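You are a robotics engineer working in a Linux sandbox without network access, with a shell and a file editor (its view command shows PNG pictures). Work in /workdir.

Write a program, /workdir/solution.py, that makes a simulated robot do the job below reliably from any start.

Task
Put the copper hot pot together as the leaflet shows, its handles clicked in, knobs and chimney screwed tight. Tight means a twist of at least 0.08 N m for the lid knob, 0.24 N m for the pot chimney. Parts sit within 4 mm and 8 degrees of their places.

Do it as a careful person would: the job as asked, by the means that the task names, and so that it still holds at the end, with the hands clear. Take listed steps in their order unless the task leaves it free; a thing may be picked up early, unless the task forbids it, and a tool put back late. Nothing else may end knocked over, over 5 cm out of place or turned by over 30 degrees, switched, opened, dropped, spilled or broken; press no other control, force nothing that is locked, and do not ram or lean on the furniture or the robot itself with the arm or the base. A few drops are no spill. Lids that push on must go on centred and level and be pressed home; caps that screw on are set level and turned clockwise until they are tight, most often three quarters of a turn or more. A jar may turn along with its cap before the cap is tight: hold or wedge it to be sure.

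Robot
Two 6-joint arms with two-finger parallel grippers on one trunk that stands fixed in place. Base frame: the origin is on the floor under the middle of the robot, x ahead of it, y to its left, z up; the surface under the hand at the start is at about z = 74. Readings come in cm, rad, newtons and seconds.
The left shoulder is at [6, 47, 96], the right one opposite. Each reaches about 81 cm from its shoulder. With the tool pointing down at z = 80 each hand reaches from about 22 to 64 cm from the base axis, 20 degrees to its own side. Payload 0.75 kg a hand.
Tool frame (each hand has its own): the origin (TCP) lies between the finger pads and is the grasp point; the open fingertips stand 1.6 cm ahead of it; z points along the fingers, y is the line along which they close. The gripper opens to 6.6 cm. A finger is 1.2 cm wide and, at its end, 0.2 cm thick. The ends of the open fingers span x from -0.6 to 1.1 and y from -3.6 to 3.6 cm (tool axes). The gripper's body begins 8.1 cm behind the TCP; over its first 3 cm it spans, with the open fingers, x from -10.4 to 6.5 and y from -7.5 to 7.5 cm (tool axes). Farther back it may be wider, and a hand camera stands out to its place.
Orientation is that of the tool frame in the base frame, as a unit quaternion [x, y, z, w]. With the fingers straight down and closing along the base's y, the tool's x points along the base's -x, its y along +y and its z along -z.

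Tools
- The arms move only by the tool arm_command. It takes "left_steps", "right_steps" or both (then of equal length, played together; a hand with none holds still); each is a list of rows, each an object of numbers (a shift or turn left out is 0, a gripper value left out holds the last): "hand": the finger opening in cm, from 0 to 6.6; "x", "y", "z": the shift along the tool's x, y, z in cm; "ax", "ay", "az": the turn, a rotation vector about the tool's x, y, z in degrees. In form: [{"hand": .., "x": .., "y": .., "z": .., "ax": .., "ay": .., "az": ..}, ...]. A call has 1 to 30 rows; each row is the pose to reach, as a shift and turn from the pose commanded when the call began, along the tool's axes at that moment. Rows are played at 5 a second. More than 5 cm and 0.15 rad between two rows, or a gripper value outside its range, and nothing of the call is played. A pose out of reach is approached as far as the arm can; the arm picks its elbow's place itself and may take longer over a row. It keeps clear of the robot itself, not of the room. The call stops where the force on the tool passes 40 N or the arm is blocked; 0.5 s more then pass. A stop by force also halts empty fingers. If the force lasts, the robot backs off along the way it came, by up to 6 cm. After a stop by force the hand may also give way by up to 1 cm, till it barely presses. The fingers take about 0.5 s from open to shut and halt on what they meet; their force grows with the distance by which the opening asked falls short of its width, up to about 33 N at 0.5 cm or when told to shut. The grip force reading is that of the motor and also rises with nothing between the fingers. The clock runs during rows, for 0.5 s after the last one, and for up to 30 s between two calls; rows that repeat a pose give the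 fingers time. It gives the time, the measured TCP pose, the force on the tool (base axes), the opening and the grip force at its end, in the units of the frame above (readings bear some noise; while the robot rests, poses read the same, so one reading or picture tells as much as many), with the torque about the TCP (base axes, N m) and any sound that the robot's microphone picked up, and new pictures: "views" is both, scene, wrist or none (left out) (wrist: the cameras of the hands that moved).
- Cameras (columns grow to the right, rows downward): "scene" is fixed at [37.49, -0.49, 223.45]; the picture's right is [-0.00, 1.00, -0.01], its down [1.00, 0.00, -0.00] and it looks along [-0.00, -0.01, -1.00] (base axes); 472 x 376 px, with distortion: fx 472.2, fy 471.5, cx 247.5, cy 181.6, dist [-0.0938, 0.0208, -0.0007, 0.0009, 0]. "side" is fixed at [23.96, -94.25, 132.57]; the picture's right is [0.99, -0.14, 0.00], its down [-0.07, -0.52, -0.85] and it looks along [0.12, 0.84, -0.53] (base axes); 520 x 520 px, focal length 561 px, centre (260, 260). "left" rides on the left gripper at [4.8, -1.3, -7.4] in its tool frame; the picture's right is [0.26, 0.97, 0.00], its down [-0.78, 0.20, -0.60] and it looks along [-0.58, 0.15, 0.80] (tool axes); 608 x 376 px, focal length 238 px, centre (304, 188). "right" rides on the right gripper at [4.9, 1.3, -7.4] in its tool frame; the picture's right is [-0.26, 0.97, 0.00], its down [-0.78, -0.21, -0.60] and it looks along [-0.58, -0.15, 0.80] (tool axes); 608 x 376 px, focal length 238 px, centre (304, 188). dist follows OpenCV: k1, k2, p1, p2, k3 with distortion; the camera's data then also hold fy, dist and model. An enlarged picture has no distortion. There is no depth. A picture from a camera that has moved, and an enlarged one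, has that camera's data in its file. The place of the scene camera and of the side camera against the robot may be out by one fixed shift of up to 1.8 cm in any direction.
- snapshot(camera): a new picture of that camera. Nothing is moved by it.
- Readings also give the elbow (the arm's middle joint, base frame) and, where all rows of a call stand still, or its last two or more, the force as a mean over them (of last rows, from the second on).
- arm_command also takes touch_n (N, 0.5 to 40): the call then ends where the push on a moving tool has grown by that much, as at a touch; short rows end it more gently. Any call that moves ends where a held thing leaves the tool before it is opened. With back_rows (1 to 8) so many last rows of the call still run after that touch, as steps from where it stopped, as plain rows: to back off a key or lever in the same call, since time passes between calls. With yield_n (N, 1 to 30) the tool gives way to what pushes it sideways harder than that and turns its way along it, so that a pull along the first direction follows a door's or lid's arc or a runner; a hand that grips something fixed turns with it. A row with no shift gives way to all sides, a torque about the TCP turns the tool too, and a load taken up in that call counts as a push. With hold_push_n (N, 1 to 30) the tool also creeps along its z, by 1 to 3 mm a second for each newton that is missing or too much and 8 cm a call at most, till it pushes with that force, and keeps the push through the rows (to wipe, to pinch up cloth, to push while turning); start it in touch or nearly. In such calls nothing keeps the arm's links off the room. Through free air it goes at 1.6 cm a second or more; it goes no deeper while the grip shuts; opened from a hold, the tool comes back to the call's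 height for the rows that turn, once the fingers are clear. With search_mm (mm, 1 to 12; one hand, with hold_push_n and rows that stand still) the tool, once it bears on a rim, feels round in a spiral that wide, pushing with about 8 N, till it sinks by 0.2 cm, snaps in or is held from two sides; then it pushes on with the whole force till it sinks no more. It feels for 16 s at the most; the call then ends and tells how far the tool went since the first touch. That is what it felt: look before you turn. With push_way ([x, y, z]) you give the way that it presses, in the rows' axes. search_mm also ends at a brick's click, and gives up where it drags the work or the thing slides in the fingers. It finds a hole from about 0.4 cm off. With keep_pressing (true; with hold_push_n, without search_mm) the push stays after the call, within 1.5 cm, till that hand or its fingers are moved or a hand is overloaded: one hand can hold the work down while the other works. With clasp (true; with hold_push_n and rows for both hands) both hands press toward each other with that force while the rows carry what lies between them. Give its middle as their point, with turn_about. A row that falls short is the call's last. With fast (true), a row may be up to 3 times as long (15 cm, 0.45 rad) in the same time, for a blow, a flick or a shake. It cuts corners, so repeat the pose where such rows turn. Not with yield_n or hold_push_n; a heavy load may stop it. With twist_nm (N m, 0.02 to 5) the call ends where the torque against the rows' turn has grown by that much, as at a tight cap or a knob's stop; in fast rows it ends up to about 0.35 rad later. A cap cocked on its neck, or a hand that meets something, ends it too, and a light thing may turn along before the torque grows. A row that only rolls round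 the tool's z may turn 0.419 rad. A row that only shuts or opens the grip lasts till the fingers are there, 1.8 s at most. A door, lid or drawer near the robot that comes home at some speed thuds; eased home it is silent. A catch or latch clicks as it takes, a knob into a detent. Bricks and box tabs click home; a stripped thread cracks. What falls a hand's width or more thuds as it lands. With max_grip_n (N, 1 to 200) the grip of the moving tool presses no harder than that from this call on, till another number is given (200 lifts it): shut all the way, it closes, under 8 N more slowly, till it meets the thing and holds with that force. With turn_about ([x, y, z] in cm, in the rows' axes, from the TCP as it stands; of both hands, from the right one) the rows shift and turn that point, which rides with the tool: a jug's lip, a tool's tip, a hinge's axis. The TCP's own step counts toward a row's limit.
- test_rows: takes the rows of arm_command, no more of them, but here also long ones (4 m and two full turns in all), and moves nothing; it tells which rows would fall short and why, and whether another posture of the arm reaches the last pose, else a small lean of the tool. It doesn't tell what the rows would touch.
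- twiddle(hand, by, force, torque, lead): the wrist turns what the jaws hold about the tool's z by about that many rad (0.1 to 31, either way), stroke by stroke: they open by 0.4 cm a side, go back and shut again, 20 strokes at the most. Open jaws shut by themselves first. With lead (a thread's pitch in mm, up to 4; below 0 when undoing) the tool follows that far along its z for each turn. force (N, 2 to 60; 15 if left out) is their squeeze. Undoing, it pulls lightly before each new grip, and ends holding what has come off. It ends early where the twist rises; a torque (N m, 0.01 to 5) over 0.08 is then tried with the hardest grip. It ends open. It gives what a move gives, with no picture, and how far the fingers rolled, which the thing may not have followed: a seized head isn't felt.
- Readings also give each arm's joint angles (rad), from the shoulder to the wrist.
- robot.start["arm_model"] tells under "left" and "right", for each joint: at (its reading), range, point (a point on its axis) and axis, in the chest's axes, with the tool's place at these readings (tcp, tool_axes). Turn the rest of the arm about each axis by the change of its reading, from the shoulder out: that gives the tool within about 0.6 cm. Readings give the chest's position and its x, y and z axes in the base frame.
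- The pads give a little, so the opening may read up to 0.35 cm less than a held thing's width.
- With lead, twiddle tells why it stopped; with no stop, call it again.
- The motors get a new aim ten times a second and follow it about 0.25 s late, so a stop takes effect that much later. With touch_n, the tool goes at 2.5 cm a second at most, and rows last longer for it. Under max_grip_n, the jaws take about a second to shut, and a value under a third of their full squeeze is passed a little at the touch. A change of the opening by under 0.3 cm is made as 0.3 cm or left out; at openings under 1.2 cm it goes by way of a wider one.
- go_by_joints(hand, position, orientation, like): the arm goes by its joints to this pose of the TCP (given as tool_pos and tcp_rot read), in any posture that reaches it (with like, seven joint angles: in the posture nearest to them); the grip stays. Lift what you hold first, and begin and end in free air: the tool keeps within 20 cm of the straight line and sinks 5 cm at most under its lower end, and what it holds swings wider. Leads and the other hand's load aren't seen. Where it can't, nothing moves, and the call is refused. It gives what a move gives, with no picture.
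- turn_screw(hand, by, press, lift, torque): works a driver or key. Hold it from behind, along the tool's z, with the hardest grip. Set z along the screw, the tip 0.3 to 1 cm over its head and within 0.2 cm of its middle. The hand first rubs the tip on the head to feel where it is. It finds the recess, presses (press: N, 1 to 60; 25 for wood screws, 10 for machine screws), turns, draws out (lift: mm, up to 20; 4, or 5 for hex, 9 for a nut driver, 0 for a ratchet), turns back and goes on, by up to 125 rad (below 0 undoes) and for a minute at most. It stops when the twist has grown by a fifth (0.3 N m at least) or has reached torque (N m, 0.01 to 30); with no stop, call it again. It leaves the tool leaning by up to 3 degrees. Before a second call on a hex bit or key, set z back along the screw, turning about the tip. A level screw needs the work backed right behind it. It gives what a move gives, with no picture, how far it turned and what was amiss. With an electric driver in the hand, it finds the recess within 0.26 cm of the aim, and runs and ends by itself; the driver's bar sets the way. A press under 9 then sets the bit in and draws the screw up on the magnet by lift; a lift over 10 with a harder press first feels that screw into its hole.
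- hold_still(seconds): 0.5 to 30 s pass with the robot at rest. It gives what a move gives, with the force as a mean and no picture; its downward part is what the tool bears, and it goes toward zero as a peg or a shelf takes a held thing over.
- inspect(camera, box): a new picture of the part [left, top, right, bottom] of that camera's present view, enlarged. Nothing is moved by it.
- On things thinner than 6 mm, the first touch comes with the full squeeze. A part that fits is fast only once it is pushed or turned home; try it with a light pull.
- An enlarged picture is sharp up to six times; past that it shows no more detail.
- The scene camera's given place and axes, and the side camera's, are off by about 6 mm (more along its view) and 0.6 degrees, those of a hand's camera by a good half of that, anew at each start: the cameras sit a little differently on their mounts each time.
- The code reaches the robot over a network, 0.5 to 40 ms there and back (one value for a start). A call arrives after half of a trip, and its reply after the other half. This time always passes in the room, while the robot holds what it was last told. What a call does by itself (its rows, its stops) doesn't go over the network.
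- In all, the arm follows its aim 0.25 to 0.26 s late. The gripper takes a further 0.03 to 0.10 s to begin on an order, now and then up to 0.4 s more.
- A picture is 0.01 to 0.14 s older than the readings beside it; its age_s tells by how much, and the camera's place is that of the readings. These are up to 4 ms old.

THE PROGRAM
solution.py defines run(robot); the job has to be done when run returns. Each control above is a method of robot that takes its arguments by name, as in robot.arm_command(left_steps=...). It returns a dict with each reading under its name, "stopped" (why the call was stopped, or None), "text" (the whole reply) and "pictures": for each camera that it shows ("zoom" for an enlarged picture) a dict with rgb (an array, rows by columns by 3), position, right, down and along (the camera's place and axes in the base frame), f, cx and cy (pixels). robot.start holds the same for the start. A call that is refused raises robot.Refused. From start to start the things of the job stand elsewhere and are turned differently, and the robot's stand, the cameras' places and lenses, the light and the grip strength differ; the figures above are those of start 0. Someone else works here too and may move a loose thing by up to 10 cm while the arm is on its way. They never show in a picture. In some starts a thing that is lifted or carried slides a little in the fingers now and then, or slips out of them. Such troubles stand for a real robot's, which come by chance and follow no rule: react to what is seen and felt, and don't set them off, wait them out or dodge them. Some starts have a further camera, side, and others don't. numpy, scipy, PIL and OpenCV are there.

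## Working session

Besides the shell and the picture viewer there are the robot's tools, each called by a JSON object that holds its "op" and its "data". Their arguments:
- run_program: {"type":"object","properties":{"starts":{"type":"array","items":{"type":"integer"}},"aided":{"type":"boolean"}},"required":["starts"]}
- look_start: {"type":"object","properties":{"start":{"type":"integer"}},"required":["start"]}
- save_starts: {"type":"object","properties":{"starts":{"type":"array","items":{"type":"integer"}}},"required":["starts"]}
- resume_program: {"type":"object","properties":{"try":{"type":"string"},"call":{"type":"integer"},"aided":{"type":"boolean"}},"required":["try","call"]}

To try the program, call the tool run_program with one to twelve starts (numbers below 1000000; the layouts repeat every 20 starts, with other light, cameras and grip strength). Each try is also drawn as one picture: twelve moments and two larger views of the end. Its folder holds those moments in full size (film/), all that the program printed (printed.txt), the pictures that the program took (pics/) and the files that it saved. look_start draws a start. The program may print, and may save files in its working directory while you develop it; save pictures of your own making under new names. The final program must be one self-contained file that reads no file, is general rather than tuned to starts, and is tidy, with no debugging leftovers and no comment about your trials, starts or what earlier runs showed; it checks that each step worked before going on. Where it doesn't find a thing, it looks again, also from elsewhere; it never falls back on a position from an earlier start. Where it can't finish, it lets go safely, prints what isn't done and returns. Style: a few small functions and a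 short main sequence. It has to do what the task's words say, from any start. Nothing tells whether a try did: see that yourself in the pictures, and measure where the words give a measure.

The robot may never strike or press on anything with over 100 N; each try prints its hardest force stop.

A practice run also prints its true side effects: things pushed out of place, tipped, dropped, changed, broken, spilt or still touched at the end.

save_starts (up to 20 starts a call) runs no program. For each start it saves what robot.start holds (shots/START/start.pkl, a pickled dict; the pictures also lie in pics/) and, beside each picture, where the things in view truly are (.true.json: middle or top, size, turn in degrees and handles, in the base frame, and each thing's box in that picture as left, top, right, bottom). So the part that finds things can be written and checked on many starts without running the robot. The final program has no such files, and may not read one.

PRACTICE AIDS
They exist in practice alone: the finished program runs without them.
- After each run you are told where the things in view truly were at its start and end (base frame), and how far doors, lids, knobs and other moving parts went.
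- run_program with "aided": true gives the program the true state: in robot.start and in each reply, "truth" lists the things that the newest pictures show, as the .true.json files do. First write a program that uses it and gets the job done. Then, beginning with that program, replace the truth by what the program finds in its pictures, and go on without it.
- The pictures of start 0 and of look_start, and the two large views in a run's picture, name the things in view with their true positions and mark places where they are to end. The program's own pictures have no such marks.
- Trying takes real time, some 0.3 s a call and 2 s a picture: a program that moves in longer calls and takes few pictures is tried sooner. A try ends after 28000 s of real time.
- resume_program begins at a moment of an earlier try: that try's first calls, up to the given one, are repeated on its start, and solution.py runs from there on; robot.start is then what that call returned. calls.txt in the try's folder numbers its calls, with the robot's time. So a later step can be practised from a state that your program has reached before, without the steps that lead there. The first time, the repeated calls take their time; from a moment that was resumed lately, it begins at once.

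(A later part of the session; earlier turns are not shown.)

```bash
cd /workdir/dev; cat d_arm.py e_world.py
```

```text
# ---------------------------------------------------------------- the arms

JOINTS = [0, 1, 3, 4, 5, 6]
LEVER = np.array([1, 1, 1, 10, 10, 10.])
STIFFNESS = np.array([43, 265, 227, 78, 37, 10.4])
# A joint rests off its aim (mrad) by its sag, and trails it by its friction; both grow with the reach of the
# upper arm, the forearm and the hand (columns: constant, then per cm of each).
SAG = np.array([[0, 0, 0, 0], [.08, .523, .464, .266], [.04, 0, .256, -.084], [0, 0, 0, 0], [-.57, 0, 0, .274], [0, 0, 0, 0]])
DRAG = np.array([[3.2, 0, 0, 0], [8.4, .28, .2, .13], [7.3, 0, 0, 0], [1.6, 0, 0, 0], [2.5, 0, 0, .03], [3, 0, 0, 0]])
STIR = np.array([1.4, 1.3, 3, .5, 1.7, 1]) / 1000


class Arm:
    """An arm with its soft joints; errors holds those of its joint angles, of its foot's place and of its tool."""

    def __init__(self, robot, side):
        self.robot, self.side = robot, side
        start, model = robot.start, robot.start["arm_model"][side]
        chest = frame_of(start["chest axes"], start["chest position"])
        self.zero, self.pivots = np.array(model["at"])[JOINTS], apply(chest, model["point"])[JOINTS]
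        axes = np.array(model["axis"])[JOINTS] @ chest[:3, :3].T
        self.axes, self.home = axes / norm(axes, axis=1, keepdims=True), chest @ frame_of(model["tool_axes"], model["tcp"])
        self.shoulder, self.mount = self.pivots[1], inv(self.home) @ camera_of(start["pictures"][side])
        self.errors, self.carrier, self.q, self.aim = np.zeros(15), None, self.zero, None
        self.note(start)

    def chain(self, q):
        """Tool poses, Jacobians and joint places for rows of joint angles, as the robot reckons them."""
        q = np.atleast_2d(q)
        turn, shift, axes, places = np.eye(3)[None], np.zeros((len(q), 3)), [], []
        for axis, pivot, angle in zip(self.axes, self.pivots, (q - self.zero).T):
            places.append(turn @ pivot + shift)
            turn = turn @ Rotation.from_rotvec(angle[:, None] * axis).as_matrix()
            shift = places[-1] - turn @ pivot
            axes.append(turn @ axis)
        T = np.tile(np.eye(4), (len(q), 1, 1))
        T[:, :3, :3], T[:, :3, 3] = turn, shift
        T, axes, places = T @ self.home, np.stack(axes, 1), np.stack(places, 1)
        return T, np.concatenate([np.cross(axes, T[:, None, :3, 3] - places), axes], 2).transpose(0, 2, 1), places

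    def true_chain(self, q):
        T, J, places = self.chain(q + np.radians(self.errors[:6]))
        return pose(self.errors[6:9]) @ T @ pose(self.errors[9:12], self.errors[12:]), J, places + self.errors[6:9]

    @property
    def pose(self):
        return self.true_chain(self.q)[0][0]

    def slopes(self):
        """How the tool moves with each of the errors."""
        T, J, places = [a[0] for a in self.true_chain(self.q)]
        return np.c_[np.r_[np.radians(np.cross(places, J[3:].T).T), J[3:]], np.eye(6, 3), adjoint(T)]

    def amend(self, step):
        self.errors = self.errors + step

    def solve(self, goals, q, chain=None, rounds=12, damping=.02):
        """Joint angles near q for rows of poses, and by how much they miss them."""
        q = np.atleast_2d(q) + np.zeros((len(goals), 6))
        for _ in range(rounds):
            T, J, _ = (chain or self.true_chain)(q)
            miss, J = gap_between(T, goals) * LEVER, J * LEVER[:, None]
            back = J.transpose(0, 2, 1)
            step = np.linalg.solve(back @ J + damping ** 2 * np.eye(6), back @ miss[..., None])[..., 0]
            q = q + step / np.maximum(1, abs(step[:, :5]).max(1, keepdims=True) / .4)
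            q[:, 2] = np.maximum(q[:, 2], .3)
        return q, norm(miss, axis=1)

    def postures(self, goals):
        """The usual posture (elbow up, hand hanging) for rows of poses, and by how much it misses them."""
        out = goals[:, :2, 3] - 20 * goals[:, :2, 2] - self.shoulder[:2]
        then = self.pivots[4, :2] - self.shoulder[:2]
        swing = wrap(np.arctan2(out[:, 1], out[:, 0]) - np.arctan2(then[1], then[0]), 2 * np.pi)
        q = np.tile([self.zero[0], .4, 1.6, 0, 1.1, 0], (len(goals), 1))
        q[:, 0] += swing * self.axes[0, 2]
        hand = np.swapaxes(self.true_chain(q)[0][:, :3, :3], 1, 2) @ goals[:, :3, :3]
        q[:, 5] = np.arctan2(hand[:, 1, 0] - hand[:, 0, 1], hand[:, 0, 0] + hand[:, 1, 1]) * np.sign(self.axes[5] @ self.home[:3, 2])
        q, miss = self.solve(goals, q, rounds=12, damping=.3)
        q[:, 5] = wrap(q[:, 5], 2 * np.pi)
        return q, miss

    def strain(self, goals):
        """How awkward these poses are: a stretched elbow, a straight wrist, or a joint near its end."""
        q, miss = self.postures(goals)
        over = lambda excess: np.maximum(excess, 0)
        return (100 * over(miss - .02) + 12 * over(1.25 - q[:, 2]) ** 2 + 25 * over(.65 - q[:, 4]) ** 2
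                + 30 * over(abs(q[:, 5]) - 2.6) ** 2 + 30 * over(q[:, 4] - 1.9) ** 2 + 30 * over(q[:, 2] - 2.7) ** 2)

    def note(self, reply):
        """Takes in the readings of a reply."""
        read = lambda name: np.array(reply[f"{self.side}_{name}"])
        T = pose(read("tool_pos"), Rotation.from_quat(read("tcp_rot")).as_rotvec(degrees=True))
        self.q = self.solve(T[None], read("joint angles")[JOINTS], self.chain, 3, .5)[0][0]
        self.gap, self.force, self.torque = float(read("finger_gap")), read("ft_force"), read("torque")

    def picture(self):
        picture = self.robot.snapshot(camera=self.side)["pictures"][self.side]
        self.q = self.solve((camera_of(picture) @ inv(self.mount))[None], self.q, self.chain, 3, .5)[0][0]
        return picture

    def lag(self, q, way, push):
        """How far the joints stay off their aims while they turn these ways (-1 to 1) and the tool pushes (N)."""
        T, J, places = self.chain(q)
        outward = np.cross(J[:, 3:, 1], (0, 0, 1))
        stations = np.stack([places[:, 1], places[:, 2], places[:, 4], T[:, :3, 3]], 1)
        reach = np.c_[np.ones(len(q)), (np.diff(stations, axis=1) * outward[:, None]).sum(2)]
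        bent = (np.array(push)[:, None] * J[:, :3]).sum(1) / 100 / STIFFNESS
        return (reach @ SAG.T - way * (reach @ DRAG.T)) / 1000 - bent

    def call(self, control, **arguments):
        reply = getattr(self.robot, control)(**arguments)
        self.note(reply)
        if reply["stopped"]:
            self.aim, self.aim_q = self.chain(self.q)[0][0], self.q
        return reply

    def swing_to(self, goal):
        """Goes by the joints through free air, which also makes the commanded pose known."""
        q = self.postures(goal[None])[0]
        aim = self.chain(q)[0][0]
        self.call("go_by_joints", hand=self.side, position=aim[:3, 3].tolist(),
                  orientation=Rotation.from_matrix(aim[:3, :3]).as_quat().tolist(), like=np.insert(q[0], 2, 0).tolist())
        self.aim, self.aim_q = aim, q[0]

    def play(self, aims, rest=0, hand=None, **options):
        """Sends joint aims as rows."""
        aims = np.vstack([aims] + [aims[-1]] * rest)
        for part in np.split(aims, range(30, len(aims), 30)):
            poses = self.chain(part)[0]
            rows = [dict(zip(("x", "y", "z", "ax", "ay", "az", "hand"), [*D[:3, 3].tolist(), *turn_of(D).tolist()]
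                             + [hand] * (hand is not None))) for D in inv(self.aim) @ poses]
            self.aim, self.aim_q = poses[-1], part[-1]
            reply = self.call("arm_command", **{self.side + "_steps": rows}, **options)
            if reply["stopped"]:
                raise Mishap(f"the {self.side} arm stopped: {reply['stopped']}")
        return reply

    def follow(self, path, speed, rest=2, push=(0, 0, 0), **options):
        """Runs along rows of joint angles at a speed in cm/s, with each joint's aim ahead by its lag."""
        way = np.clip(np.diff(np.vstack([self.q, path]), axis=0) * len(path) / STIR, -1, 1)
        aims = np.vstack([self.aim_q, path - self.lag(path, way, push)])
        sent, meant = [gap_between(T[:-1], T[1:]) for T in (self.chain(aims)[0], self.chain(np.vstack([self.q, path]))[0])]
        rows = np.max([norm(sent[:, :3], axis=1) / 4.3, norm(sent[:, 3:], axis=1) / .13, norm(meant[:, :3], axis=1) * 5 / speed], 0)
        rows = np.r_[0, np.cumsum(rows + 1e-9)]
        times = np.linspace(0, rows[-1], int(rows[-1]) + 2)[1:]
        return self.play(np.array([np.interp(times, rows, a) for a in aims.T]).T, rest, **options)

    def line(self, q, end, count=12, level=True):
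        """Joint angles between two postures that keep the tool on a straight line, and what it holds level."""
        share = np.linspace(0, 1, count + 1)[:, None]
        path = q + share * (end - q)
        poses = self.true_chain(path)[0]
        poses[:, :3, 3] = poses[0, :3, 3] + share * (poses[-1, :3, 3] - poses[0, :3, 3])
        if level:
            yaw = np.unwrap([yaw_of(T) for T in poses @ inv(poses[0])], period=360)[-1]
            turns = pose(turn=share * (0, 0, yaw)) @ pose(turn=share * turn_of(at(yaw=-yaw) @ poses[-1] @ inv(poses[0])))
            poses[:, :3, :3] = (turns @ poses[0])[:, :3, :3]
        return self.solve(poses[1:], path[1:], rounds=8, damping=.5)[0]

    def move(self, *goals, speed=18., **options):
        """Goes through the poses on straight lines."""
        q, path = self.q, []
        for goal in goals:
            near = norm(gap_between(self.true_chain(q)[0][0], goal) * LEVER) < 4
            end, miss = self.solve(goal[None], q, rounds=5, damping=.3) if near else self.postures(goal[None])
            if miss[0] > 1:
                raise Mishap(f"a pose is out of the {self.side} arm's reach")
            path.append(self.line(q, end[0]))
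            q = end[0]
        return self.follow(np.vstack(path), speed, **options)

    def reach(self, goal, point=(0, 0, 0), within=.1, speed=10., tries=4, **options):
        """Goes to a pose and corrects till a point of the tool is there, sideways most of all."""
        for _ in range(tries):
            self.move(goal, speed=speed, **options)
            miss = norm((apply(goal, point) - apply(self.pose, point)) * (1, 1, .4))
            if miss < within:
                break
        return miss

    def grip(self, gap, rest=2, **options):
        self.play(self.aim_q[None], rest, float(gap), **options)


# ---------------------------------------------------------------- what is known of the room

TABLE, TRAY = 74., 74.4
GRAIN = np.array([.012, .012, .012, .08, .08, .08])
WOBBLE = np.array([.03, .03, .03, .12, .12, .1])


class Thing:
    """A shape (or a camera) whose pose is known in the frame of what carries it."""

    def __init__(self, kind, local, carrier=None):
        self.kind, self.shape, self.local, self.carrier = kind, SHAPES.get(kind), local, carrier
        self.placed = self.confirmed = False

    @property
    def pose(self):
        return self.carrier.pose @ self.local if self.carrier else self.local

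    def slopes(self):
        return adjoint(self.pose)

    def amend(self, step):
        self.local = self.local @ pose(step[:3], step[3:])


class World:
    """The arms, cameras and things, with one covariance for all their errors (a Kalman filter)."""

    def __init__(self, robot):
        self.robot, self.slots, self.doubt, self.things = robot, {}, np.zeros((0, 0)), []
        self.arms = self.left, self.right = Arm(robot, "left"), Arm(robot, "right")
        self.overhead = self.add(Thing("camera", camera_of(robot.start["pictures"]["scene"])), [1.2, 1.2, 1.4, .5, .5, .5])
        for arm in self.arms:
            self.add(arm, [.9, .5, .6, 2.5, 1.8, 1.8, .6, .3, .2, .08, .08, .1, .3, .3, .5])
            arm.eye = self.add(Thing("camera", arm.mount, arm), [.25, .25, .35, .3, .3, .3])
            arm.fingers, arm.last_look = self.add(Thing("fingers", np.eye(4), arm), np.zeros(6)), arm.q

    def add(self, member, spread):
        self.slots[member] = np.arange(len(spread)) + len(self.doubt)
        self.doubt = np.pad(self.doubt, (0, len(spread)))
        self.blur(member, spread)
        if getattr(member, "shape", None):
            self.things.append(member)
        return member

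    def blur(self, member, spread, frame=None):
        """Adds doubt along and about a member's own axes, or those of a frame."""
        k, root = self.slots[member][-len(spread):], np.diag(spread)
        if frame is not None:
            root = adjoint(inv(member.pose) @ frame) @ root
        self.doubt[np.ix_(k, k)] += root @ root.T

    def hand_over(self, thing, carrier, T, spread, frame=None):
        """The thing is now at T on a new carrier (None is the table)."""
        thing.carrier, thing.local = carrier, inv(carrier.pose) @ T if carrier else T
        self.doubt[self.slots[thing]] = self.doubt[:, self.slots[thing]] = 0
        self.blur(thing, spread, frame)

    def flip(self, thing):
        """A thing turns out to stand half a turn round."""
        k, signs = self.slots[thing], np.array([-1, -1, 1, -1, -1, 1])
        thing.local = thing.local @ at(yaw=180)
        self.doubt[k] *= signs[:, None]
        self.doubt[:, k] *= signs

    def other(self, arm):
        return self.left if arm is self.right else self.right

    def all(self, kind):
        return [thing for thing in self.things if thing.kind == kind]

    def family(self, thing):
        """A thing and all that rests on it."""
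        return [thing] + [kin for child in self.things if child.carrier is thing for kin in self.family(child)]

    def slopes(self, thing, eye):
        """How a thing moves, in its own frame and as seen by a camera, with each of the errors."""
        slopes = np.zeros((6, len(self.doubt)))
        for member, sign in ((thing, 1), (eye, -1)):
            while member:
                slopes[:, self.slots[member]] += sign * member.slopes()
                member = member.carrier
        return adjoint(inv(thing.pose)) @ slopes

    def gain(self, things, eye):
        slopes = np.vstack([self.slopes(thing, eye) for thing in things])
        doubt = slopes @ self.doubt @ slopes.T + np.diag(np.tile(GRAIN ** 2, len(things)))
        return slopes, doubt, self.doubt @ slopes.T @ inv(doubt)

    def amend(self, step):
        for member, k in self.slots.items():
            member.amend(step[k])

    def outlines(self, view, things, most=350):
        """The visible marks of those of the things that show."""
        arm = view.eye.carrier
        if arm:
            arm.fingers.shape = Shape(*finger_pieces(arm.gap))
        solids = [view.solid(thing.shape, thing.pose) for thing in ([arm.fingers] if arm else []) + self.things]
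        marks = {thing: view.outline(thing.shape, thing.pose, solids, 6. if thing.shape.radius > 9 else 4.) for thing in things}
        if arm and arm.fingers in marks:
            marks[arm.fingers] = marks[arm.fingers][marks[arm.fingers][:, 0, 2] > -3.3]
        return {thing: m[::len(m) // most + 1] for thing, m in marks.items() if len(m) >= 8}

    def marks_of(self, view, leader, group):
        """The visible marks of a group of things, in the frame of one of them."""
        marks = [apply(inv(leader.pose) @ thing.pose, m) for thing, m in self.outlines(view, group).items()]
        return np.vstack(marks + [np.zeros((0, 2, 3))])

    def spot(self, view, thing, spreads, frame=None):
        """How well a thing shows in a picture. Where it shows better farther off than was thought possible,
        within one of the spreads, it is taken to be there."""
        marks, T = self.marks_of(view, thing, self.family(thing)), thing.pose
        if len(marks) < 20:
            return 1.
        doubt, axes = self.gain([thing], view.eye)[1], adjoint(inv(T) @ (T if frame is None else frame))
        fit = lambda motion: view.agreement(marks, T @ pose(motion[None, :3], motion[None, 3:]))[0]
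        best, moved = fit(view.search(marks, T, doubt, 600)), None
        near = best
        for spread in spreads:
            if best < .55:
                motion = view.search(marks, T, doubt + axes @ np.diag(spread) ** 2 @ axes.T, 3000)
                if fit(motion) > max(best + .12, .38):
                    best, moved = fit(motion), (spread, motion)
        mark('spot', kind=thing.kind, near=near, count=len(marks), **({'far': best, 'motion': moved[1]} if moved else {}))
        if moved:
            self.blur(thing, moved[0], frame)
            self.amend(self.gain([thing], view.eye)[2] @ moved[1])
        return best

    def scan_yaw(self, view, thing, half):
        """Finds how a nearly round thing is turned, from those of its lines that move when it turns."""
        for half, step, blur in ((half, 1., 2.), (3, .25, 1.)):
            marks = self.marks_of(view, thing, self.family(thing))
            pull = abs(view.evidence(marks, thing.pose, 2)[0][:, 5])
            tries = pose(turn=span(half, step)[:, None] * (0, 0, 1))
            score = view.agreement(marks[pull > .25 * np.percentile(pull, 97)], thing.pose @ tries, blur)
            thing.local = thing.local @ tries[score.argmax()]
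            mark('yaw', score=score.max(), by=yaw_of(tries[score.argmax()]), second=np.sort(score[abs(np.arange(len(score)) - score.argmax()) > 5])[-1])

    def refine(self, view, things, sought=(), reaches=(6, 3, 3)):
        """Fits the things to a picture, after a search for each (leader, followers, count) of sought.

        Returns how well each one agrees with the picture."""
        total = np.zeros(len(self.doubt))
        for leader, group, count in sought:
            _, doubt, gain = self.gain([leader], view.eye)
            step = gain @ view.search(self.marks_of(view, leader, group), leader.pose, doubt, count)
            self.amend(step)
            total += step
        marks = self.outlines(view, things)
        for reach in reaches if marks else ():
            slopes, doubt, gain = self.gain(marks, view.eye)
            J, offsets, strength = zip(*[view.evidence(m, thing.pose, reach) for thing, m in marks.items()])
            motion, information = settle(block_diag(*J), np.vstack(offsets), np.vstack(strength), inv(doubt),
                                         -slopes @ total, np.geomspace(reach / 2, max(.7, reach / 6), 8))
            step = gain @ (motion + slopes @ total) - total
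            self.amend(step)
            total += step
        if marks:
            self.doubt -= gain @ (doubt - inv(information)) @ gain.T
            self.doubt = (self.doubt + self.doubt.T) / 2
        return {thing: view.agreement(m, thing.pose[None])[0] for thing, m in marks.items()}

    def hand_view(self, arm):
        view = View(arm.picture(), arm.eye)
        self.blur(arm, WOBBLE * min(1.5, .3 + 3 * norm(arm.q - arm.last_look) ** .5))
        arm.last_look = arm.q
        return view

    def overhead_view(self, T=None, half=(0, 0)):
        """The scene camera's picture, or an enlarged one of a rectangle about T."""
        whole = self.robot.start["pictures"]["scene"]
        if T is None:
            return View(self.robot.snapshot(camera="scene")["pictures"]["scene"], self.overhead)
        view = View(whole, self.overhead)
        uv = view.project(apply(T, lattice([-half[0], half[0]], [-half[1], half[1]], [0, 6])))
        size = view.size * min(1, (np.ptp(uv, axis=0) / view.size).max())
        corner = np.clip((uv.min(0) + uv.max(0) - size) / 2, 0, view.size - size)
        picture = self.robot.inspect(camera="scene", box=np.r_[corner, corner + size].astype(int).tolist())["pictures"]["zoom"]
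        return View(picture, self.overhead, inv(camera_of(whole)) @ camera_of(picture))
```

```bash
cd /workdir/dev; cat f_survey.py g_plan.py h_moves.py
```

```text
# ---------------------------------------------------------------- finding things with the scene camera

KIT = {"lid": 2, "pan": 1, "chimney": 1, "cap": 1, "pipe": 1, "charcoal": 1, "grate": 1, "knob": 2, "divider": 4, "handle": 2}
# The turn after which a thing looks the same from above, and the turn between two tries; the others are round.
TURNS = {"tray": (180, 3), "pot": (180, 6), "lid": (360, 10), "pan": (360, 8), "grate": (60, 20), "charcoal": (60, 15),
         "divider": (180, 10), "handle": (180, 15)}


def flat(xy, yaw=0.):
    """A spread for something that stands on the table."""
    return [xy, xy, .03, .1, .1, yaw]


def tints(view):
    return np.moveaxis(np.log(cv2.GaussianBlur(view.rgb.astype(np.float32), (0, 0), .8) + 6), 2, 0)


def cue(view, kind):
    """Where the top of a thin part may show (0 to 1): a handle's is golden, a divider's is a bright line."""
    red, _, blue = tints(view)
    if kind == "handle":
        return np.clip((red - blue - np.median(red - blue) - .15) / .4, 0, 1)
    return np.clip((cv2.morphologyEx(blue, cv2.MORPH_TOPHAT, np.ones((7, 7))) - .15) / .6, 0, 1) * (kind == "divider")


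def on_level(view, pixels, z):
    rays = np.c_[(pixels - view.centre) / view.f, np.ones(len(pixels))] @ view.camera[:3, :3].T
    return view.camera[:3, 3] + rays * (z - view.camera[2, 3]) / rays[:, 2:]


def silhouette(view, shape, T):
    mask = np.zeros(view.rgb.shape[:2], np.uint8)
    for face in np.round(view.pixels(view.solid(shape, T)) * 4).astype(np.int32):
        cv2.fillConvexPoly(mask, face, 1, shift=2)
    return mask


def erase(view, things):
    """Takes the edges that these things explain out of a picture."""
    for thing in things:
        mask = cv2.dilate(silhouette(view, thing.shape, thing.pose), np.ones((5, 5))) > 0
        view.dx[mask] = view.dy[mask] = 0
    view.fields = {}


def candidates(view, kind, T, half, count=1, step=.4, turns=None):
    """The poses within a rectangle about T where a shape fits the picture best, with their scores."""
    shape, (period, turn), hint = SHAPES[kind], turns or TURNS.get(kind, (1e-3, 1e-3)), cue(view, kind)
    top = np.c_[np.linspace(-1, 1, 9) * (2.6 if kind == "divider" else 1.4), np.zeros(9), np.full(9, shape.points[:, 2].max() - .1)]
    wide = round(.8 * step * view.f / norm(view.camera[:3, 3] - T[:3, 3]) + .5)

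    def score(poses, T, blur, most):
        uv = view.project(top @ poses[:, :3, :3].transpose(0, 2, 1) + poses[:, None, :3, 3]).astype(np.float32)
        lit = cv2.remap(cv2.dilate(hint, np.ones((blur, blur))), uv, None, cv2.INTER_LINEAR).mean(1)
        return view.agreement(view.outline(shape, T, [view.solid(shape, T)], 2.), poses, blur, most) + .7 * lit

    places, yaws = apply(T, lattice(span(half[0], step), span(half[1], step), [0])), np.arange(0, period, turn)
    tries, found = [pose(places, (0, 0, yaw)) for yaw in yaws], []
    scores = np.array([score(poses, at(*T[:3, 3], yaw), wide, 50 if len(places) > 200 else 400) for poses, yaw in zip(tries, yaws)])
    for _ in range(count):
        k, place = np.unravel_index(scores.argmax(), scores.shape)
        scores[:, norm(places - places[place], axis=1) < 2] = -1
        best = tries[k][place]
        for share in (1, .3):
            near = lattice(*[span(1.5 * step, .5 * step)] * 2, [0], [0], [0], span(turn, turn / 3)) * share
            near = best @ pose(near[:, :3], near[:, 3:])
            fine = score(near, best, 1, 300)
            best = near[fine.argmax()]
        found.append((fine.max(), best))
    return found


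def find_trays(world, view):
    red, green, blue = tints(view)
    green = np.minimum(green - red, 1.5 * (green - blue) + .15)
    mask = cv2.morphologyEx((green > .55 * np.percentile(green, 96)).astype(np.uint8), cv2.MORPH_OPEN, np.ones((2, 2)))
    mask = cv2.morphologyEx(mask, cv2.MORPH_CLOSE, np.ones((5, 5)))
    for outline in cv2.findContours(mask, cv2.RETR_EXTERNAL, cv2.CHAIN_APPROX_NONE)[0]:
        centre, sides, _ = cv2.minAreaRect(on_level(view, outline[:, 0], TRAY)[:, :2].astype(np.float32))
        if 28 < min(sides) and max(sides) < 38 and centre[0] > 25:
            world.add(Thing("tray", candidates(view, "tray", at(*centre, TABLE), (1.5, 1.5))[0][1]), flat(5, 5))


def find_front(world, view):
    """Where the table's front edge runs: the first long straight edge before the trays."""
    trays = np.array([tray.pose[:2, 3] for tray in world.all("tray")])
    marks = np.array([[(0, y, 0), (0, y + .05, 0)] for y in np.linspace(trays[:, 1].min(), trays[:, 1].max(), 120)])
    tries = lattice(trays[:, 0].min() - np.arange(16, 26, .15), [0], [TABLE], [0], [0], span(3, .3))
    score = view.agreement(marks, pose(tries[:, :3], tries[:, 3:]))
    return tries[np.argmax(score > .9 * score.max()), 0]


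def survey(world):
    """Finds the trays, the pot and the parts."""
    whole = world.overhead_view()
    find_trays(world, whole)
    trays = world.all("tray")
    views = [world.overhead_view(tray.pose, (18, 17)) for tray in trays]
    rough = candidates(whole, "pot", at(45, np.mean([tray.pose[1, 3] for tray in trays]), TABLE), (20, 20), 1, .6, (1, 1))[0][1]
    close = world.overhead_view(rough, (13, 13))
    world.pot = world.add(Thing("pot", candidates(close, "pot", rough, (2.4, 2.4))[0][1]), flat(5, 5))
    for view in [close] + views:
        world.refine(view, [world.pot] + trays, reaches=(4, 2))
    world.front = find_front(world, whole)
    plain = [copy.deepcopy(view, {id(view.eye): view.eye}) for view in views]
    for view in plain:
        erase(view, [world.pot])
    for kind, count in KIT.items():
        found = [(*one, tray) for view, tray in zip(plain, trays)
                 for one in candidates(view, kind, tray.pose @ at(z=TRAY - TABLE), (15.5, 14.5), count + 2)]
        for score, T, tray in sorted(found, key=lambda one: -one[0]):
            if score > .3 and len(world.all(kind)) < count and all(norm(T[:2, 3] - t.pose[:2, 3]) > 2.5 for t in world.all(kind)):
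                world.add(Thing(kind, inv(tray.pose) @ T, tray), flat(4, 5))
        for view in plain:
            erase(view, world.all(kind))
    for view in views:
        world.refine(view, world.things, reaches=(2, 2))


def find_again(world, thing):
    """Finds a thing that may have been moved, in an enlarged picture from above."""
    half, T = 13 + thing.shape.radius, upright(thing.pose, TABLE if thing is world.pot else TRAY)
    view = world.overhead_view(T, (half, half))
    plain = copy.deepcopy(view, {id(view.eye): view.eye})
    erase(plain, [t for t in world.things if t not in world.family(thing) and t.carrier not in world.arms])
    score, found = candidates(plain, thing.kind, T, (12, 12))[0]
    mark('again', kind=thing.kind, score=score, by=(inv(T) @ found)[:2, 3], yaw=yaw_of(inv(T) @ found))
    if score < .3:
        raise Mishap(f"the {thing.kind} is not to be found")
    period = TURNS.get(thing.kind, (1e-3,))[0]
    trays = [tray for tray in world.all("tray") if (abs(apply(inv(tray.pose), found[:3, 3])[:2]) < (17, 16)).all()]
    found = at(*found[:2, 3], TRAY if trays else TABLE, yaw_of(T) + wrap(yaw_of(found) - yaw_of(T), period))
    thing.confirmed = norm(found[:2, 3] - T[:2, 3]) < .8
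    world.hand_over(thing, trays[0] if trays else None, found, flat(1, 4))
    world.refine(view, world.things, reaches=(2, 2))
    world.blur(thing, flat(.15, 1))


# ---------------------------------------------------------------- choosing grips and ways

Part = namedtuple("Part", "point width headings depth rest aside", defaults=(0., (0, 0)))
ROUND = range(0, 360, 15)
# Where a part is gripped, its width there, the headings to take it from, how deep it goes into its seat, how far
# above that it may come to rest before it is pressed or screwed home, and how it keeps off the pot's tube on the way.
PARTS = {"pot": Part((0, 0, 14.1), 6.06, ROUND, 1.), "pan": Part((0, -7.26, 1.9), 1.6, range(45, 136, 15), 1.),
         "grate": Part((0, 0, 7.2), .96, ROUND, 6.12), "charcoal": Part((0, 0, 6.7), 3.55, range(30, 360, 60), 7.76),
         "divider": Part((0, 0, 4.1), .26, [180], 4.5, aside=(.3, 0)), "handle": Part((0, 0, 5.15), .78, [0, 180], 1.36, .6),
         "lid": Part((0, -6.46, 2.4), .56, ROUND, .9, aside=(0, -.4)), "knob": Part((0, 0, 1.85), 2.76, ROUND, 1.57, .9),
         "chimney": Part((0, 0, 5.7), 5.06, ROUND, 1.47, .8), "pipe": Part((0, 0, 3.8), 5.06, ROUND, 1.02),
         "cap": Part((0, 0, 2.7), 1.76, ROUND, .75)}
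PAD, BACK = at(z=.9), at(z=-4)
PITCHES = (-15, 0, 8, 16, 24, 31, 38)
PLATFORM = lattice([10, 14, 18], span(60, 1.5), [83])


def grips(kind, pitches=PITCHES):
    """The tool's poses in a part's frame."""
    part = PARTS[kind]
    return np.array([hand_pose(np.add(part.point, (0, 0, abs(pitch) / 150)), heading, pitch) @ inv(PAD)
                     for pitch in pitches for heading in part.headings])


def opening(kind):
    return min(6.6, PARTS[kind].width + 1.8)


def obstacles(world, without=()):
    return np.vstack([PLATFORM] + [apply(t.pose, t.shape.cloud) for t in world.things if t not in without])


def crowding(tool, gap, cloud):
    """A cost for points that come near the fingers, the gripper's body or its camera."""
    x, y, z = apply(inv(tool), cloud[norm(cloud - tool[:3, 3], axis=1) < 19]).T
    up, y = np.clip(1.6 - z, 0, 6.4) / 6.4, abs(y)
    fingers = np.max([-.6 - 1.9 * up - x, x - 1.1 - 1.75 * up, y - gap / 2 - .3 - 2.8 * up, gap / 2 - y, z - 1.6], 0)
    body = np.max([-10.4 - x, x - 6.5, y - 7.5, z + 8.1], 0)
    room = np.min([fingers, body - .4, np.sqrt((x - 4.8) ** 2 + y ** 2 + (z + 8.4) ** 2) - 2.8], initial=9)
    return 6 * max(.8 - room, 0) ** 2 + 30 * max(-room, 0)


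def awkwardness(arm, poses):
    """The strain of an array of poses, each different one worked out once."""
    flat_poses = poses.reshape(-1, 4, 4)
    _, first, back = np.unique(np.round(flat_poses * 30).reshape(-1, 16), axis=0, return_index=True, return_inverse=True)
    return arm.strain(flat_poses[first])[back].reshape(poses.shape[:-2])


def choose(world, arm, thing, goals, holds, extra=0.):
    """The cheapest way for an arm to take a thing and bring it to one of the goals: its cost, grip and goal."""
    kind, cloud = thing.kind, obstacles(world, world.family(thing))
    before = at(0, -15, 2) if kind == "pan" else at(z=PARTS[kind].depth + 1.5)
    picks, places = thing.pose @ holds, goals[:, None] @ holds
    cost = (np.maximum(awkwardness(arm, picks), awkwardness(arm, at(z=3) @ picks)) + 2 * (1 + holds[:, 2, 2]) / .15
            + np.maximum(awkwardness(arm, places), awkwardness(arm, (goals @ before)[:, None] @ holds))
            + .3 * norm((picks - places)[..., :2, 0], axis=-1) + np.reshape(extra, (-1, 1)))
    best = np.inf, None, None
    for k in np.argsort(cost, axis=None)[:250]:
        g, h = np.unravel_index(k, cost.shape)
        if cost[g, h] >= best[0]:
            break
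        total = cost[g, h] + crowding(picks[h], opening(kind), cloud) + crowding(places[g, h], opening(kind) - .8, cloud)
        if total < best[0]:
            best = total, holds[h], goals[g]
    return best


def hand_points(gap):
    """Points on the fingertips and on the underside of the gripper and its camera."""
    return np.vstack([lattice([-.6, 1.1], [-gap / 2, gap / 2], [1.6]), lattice([-2, 2.4], [-gap / 2 - 2, gap / 2 + 2], [-3]),
                      lattice(np.linspace(-10.4, 6.5, 7), np.linspace(-7.5, 7.5, 7), [-8.1]), lattice([3, 7], [-2, 2], [-6])])


def skyline(cloud):
    """A function that gives the greatest height within about 2 cm of places."""
    cell = lambda places: tuple(np.clip(np.round(places[..., :2] + (0, 100)), 0, 199).astype(int).T)
    top = np.full((200, 200), TRAY)
    np.maximum.at(top, cell(cloud), cloud[:, 2])
    top = cv2.dilate(top, cv2.getStructuringElement(cv2.MORPH_ELLIPSE, (5, 5)))
    return lambda places: top[cell(places)].T


def way_over(world, arm, goal, margin=2.5):
    """Joint angles that take the tool, with what it holds, over everything between it and a pose."""
    load = world.family(arm)[1:]
    points = np.vstack([hand_points(arm.gap)] + [apply(inv(arm.pose) @ t.pose, t.shape.cloud) for t in load])
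    end, miss = arm.postures(goal[None])
    if miss[0] > 1:
        raise Mishap(f"a place is out of the {arm.side} arm's reach")
    path = np.vstack([arm.q, arm.line(arm.q, end[0], 30, bool(load))])
    poses = arm.true_chain(path)[0]
    swept = points @ poses[:, :3, :3].transpose(0, 2, 1) + poses[:, None, :3, 3]
    level = poses[:, 2, 3] + np.maximum((skyline(obstacles(world, load))(swept) + margin - swept[..., 2]).max(1), 0)
    level = np.minimum(np.maximum.accumulate(level), np.maximum.accumulate(level[::-1])[::-1])
    poses[:, 2, 3] = (level - .6 * norm(poses[:, None, :2, 3] - poses[:, :2, 3], axis=2)).max(1)
    return arm.solve(poses, path, rounds=6, damping=.3)[0]


# ---------------------------------------------------------------- taking, carrying and letting go

# Spreads of a thing in the fingers: as it is gripped, and after it has slid a little or a lot.
IN_GRIP, SLID = (.08, .03, .08, .5, .7, .5), [(.3, .02, .3, .5, 5, .5), (.5, .02, .6, .5, 20, 5)]


def look(world, arm, *sought):
    """Fits all things to a new picture of a hand's camera, in which the sought ones have to show."""
    view = world.hand_view(arm)
    for thing in sought:
        held = thing.carrier is arm
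        shows = world.spot(view, thing, SLID, arm.pose @ PAD) if held else world.spot(view, thing, [flat(.5, 3)])
        if shows < (.1 if held or thing.confirmed else .25):
            raise Mishap(f"the {thing.kind} is not where it should be")
    world.refine(view, world.things, [(thing, world.family(thing), 1000) for thing in sought])
    return view


def travel(world, arm, goal, speed=16.):
    """Goes up, over everything and down to a pose."""
    path = way_over(world, arm, goal)
    top, end = arm.true_chain(path[[0, -1]])[0]
    if top[2, 3] > arm.pose[2, 3] + .5:
        arm.follow(arm.line(arm.q, path[0], 4), 8., rest=1)
    arm.follow(path[1:], speed, rest=1)
    if norm(arm.pose[:2, 3] - end[:2, 3]) > 2.5:
        raise Mishap(f"the {arm.side} hand met something on its way")
    if norm(arm.pose[:3, 3] - goal[:3, 3]) > .5:
        arm.move(goal, speed=7.)


def park(world, arm):
    """Takes a hand back over the robot's stand, out of the way and out of the scene camera's sight."""
    side = np.sign(arm.shoulder[1])
    goal = hand_pose((11, 27 * side, 105), -90 * side)
    if norm(arm.pose[:2, 3] - goal[:2, 3]) > 5:
        travel(world, arm, goal, 24.)


def held_by(world, arm):
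    return next((thing for thing in world.things if thing.carrier is arm), None)


def holds(arm, thing):
    return -.45 < arm.gap - PARTS[thing.kind].width < .3 and arm.gap > .08


def take(world, arm, thing, hold):
    """Grips a thing."""
    near = lambda: thing.pose @ hold @ at(z=-2.4)
    travel(world, arm, thing.pose @ hold @ BACK)
    look(world, arm, thing)
    arm.reach(near(), within=.2, tries=2)
    look(world, arm, thing)
    arm.reach(near(), within=.15, tries=2, hand=opening(thing.kind))
    if arm.reach(thing.pose @ hold, speed=4., within=.12, tries=3) > .35:
        raise Mishap(f"the fingers do not get round the {thing.kind}")
    arm.grip(0, rest=5)
    if not holds(arm, thing):
        raise Mishap(f"the fingers closed to {arm.gap:.2f} cm on the {thing.kind}")
    if thing.carrier:
        world.blur(thing.carrier, flat(.08, .3))
    off = inv(arm.pose) @ thing.pose @ hold
    centred = pose(off[:3, 3] * (1, 0, 1), turn_of(off) * (0, 1, 0))
    world.hand_over(thing, arm, arm.pose @ centred @ inv(hold), IN_GRIP, arm.pose @ PAD)


def lift(world, arm, thing):
    """Draws a gripped part straight up, out of its holder, and sees how it lies in the fingers."""
    arm.move(at(z=3) @ arm.pose, speed=4.)
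    look(world, arm, thing)


def let_go(world, arm, thing, carrier, T):
    """Opens the fingers and draws them back; the thing is then at T."""
    arm.play((arm.q - arm.lag(arm.q[None], 0, (0, 0, 0))[0])[None], 1)
    arm.grip(min(6.6, PARTS[thing.kind].width + 1), rest=3)
    world.hand_over(thing, carrier, T, (.15, .15, .1, .7, .7, 1.5))
    thing.confirmed = False
    arm.move(arm.pose @ BACK, speed=6.)
    arm.grip(6.6)


def tool_for(thing, T):
    """The tool's pose that brings a held thing to T."""
    return T @ inv(thing.local)


def put_down(world, arm, thing, goal):
    travel(world, arm, tool_for(thing, goal @ at(z=3)))
    look(world, arm, thing)
    arm.reach(tool_for(thing, goal @ at(z=.5)), within=.25, speed=5., tries=2)
    arm.move(tool_for(thing, goal @ at(z=-.2)), speed=2.)
    let_go(world, arm, thing, None, upright(thing.pose, goal[2, 3]))
    look(world, arm, thing)


# ---------------------------------------------------------------- first looks

def calibrate(world, arm):
    """Learns how a hand and its camera really stand, from its fingers and from the tray on its side."""
    tray = min(world.all("tray"), key=lambda t: abs(t.pose[1, 3] - arm.shoulder[1]))
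    travel(world, arm, hand_pose((tray.pose[0, 3] - 14, tray.pose[1, 3], 96)))
    view = world.hand_view(arm)
    world.refine(view, [arm.fingers], [(arm.fingers, [arm.fingers], 600)], (6, 4, 3))
    world.refine(view, world.things, [(tray, world.things, 5000)])
    travel(world, arm, hand_pose((tray.pose[0, 3] - 4, tray.pose[1, 3], 93), 90 * np.sign(arm.shoulder[1])))
    world.refine(world.hand_view(arm), [arm.fingers] + world.things, [(tray, world.things, 1500)])


def find_door(world):
    """From above the pot looks the same both ways round; a look under its bowl tells where the door is."""
    pot = world.pot
    tries = [(arm, turn, pot.pose @ at(yaw=turn) @ hand_pose((0, -20, 14), 90)) for arm in world.arms for turn in (0, 180)]
    arm, turn, goal = min(tries, key=lambda one: one[0].strain(one[2][None])[0])
    park(world, world.other(arm))
    travel(world, arm, goal)
    if turn:
        world.flip(pot)
    view = look(world, arm, pot)
    marks = view.outline(pot.shape, pot.pose, [view.solid(pot.shape, pot.pose)], 1.)
    rails = marks[(marks[:, 0, 2] < 1.2) & (abs(marks[:, 0, 0]) < 2.7) & (abs(marks[:, 1, 1] - marks[:, 0, 1]) > .049)]
    score = view.agreement(rails, np.array([pot.pose @ at(yaw=yaw) for yaw in span(2, .5)])).max()
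    mark('door', score=score)
    if score < 0:
        world.flip(pot)


# ---------------------------------------------------------------- the pot's place

def work_place(world):
    """A place between the trays, near the table's front, that both arms reach and where the pot can turn."""
    rims = np.vstack([apply(tray.pose, tray.shape.cloud) for tray in world.all("tray")])
    places = lattice([max(world.front + 9.5, 31.5)], span(20, .25), [TABLE])
    room = norm(places[:, None, :2] - rims[:, :2], axis=2).min(1)
    left, right = [norm(places[:, :2] - arm.shoulder[:2], axis=1) for arm in world.arms]
    return places[np.argmin(abs(left - right - 8) + 20 * np.maximum(14.1 - room, 0))]


def move_pot(world, yaw):
    """Brings the pot to the work place and turns it to a yaw, in as many grips as that takes."""
    pot, place = world.pot, work_place(world)
    for _ in range(5):
        if norm(pot.pose[:2, 3] - place[:2]) < 1.3 and abs(wrap(yaw_of(pot.pose) - yaw)) < 7:
            return
        short = np.arange(-180, 180, 15)
        goals = np.array([at(*place, yaw + one) for one in short])
        plans = {arm: choose(world, arm, pot, goals, grips("pot"), 4 * (short != 0) + abs(short) / 45) for arm in world.arms}
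        arm = min(plans, key=lambda arm: plans[arm][0])
        _, hold, goal = plans[arm]
        park(world, world.other(arm))
        take(world, arm, pot, hold)
        slide_pot(world, arm, goal)
    raise Mishap("the pot does not get to the work place")


def slide_pot(world, arm, goal):
    """Slides the gripped pot to a pose. It is too heavy to lift, and it lags behind the fingers as they turn."""
    pot = world.pot
    for _ in range(6):
        end = goal @ inv(upright(pot.pose, TABLE)) @ arm.pose
        if arm.strain(end[None])[0] > 25:
            break
        path, way = arm.line(arm.q, arm.postures(end[None])[0][0], 24), (end - arm.pose)[:3, 3]
        count = int(24 / max(1, np.degrees(abs(path[-1, 5] - arm.q[5])) / 75))
        arm.follow(path[:count], 5., push=3 * way / max(norm(way), 3) + (0, 0, 2))
        world.hand_over(pot, arm, upright(pot.pose, TABLE), (.2, .2, .1, .7, .7, 2))
        view = world.hand_view(arm)
        world.scan_yaw(view, pot, 40)
        world.refine(view, world.family(pot), [(pot, world.family(pot), 1500)])
        if norm(pot.pose[:2, 3] - goal[:2, 3]) < .6 and abs(yaw_of(inv(goal) @ pot.pose)) < 4:
            break
    let_go(world, arm, pot, None, upright(pot.pose, TABLE))
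    look(world, arm, pot)
```

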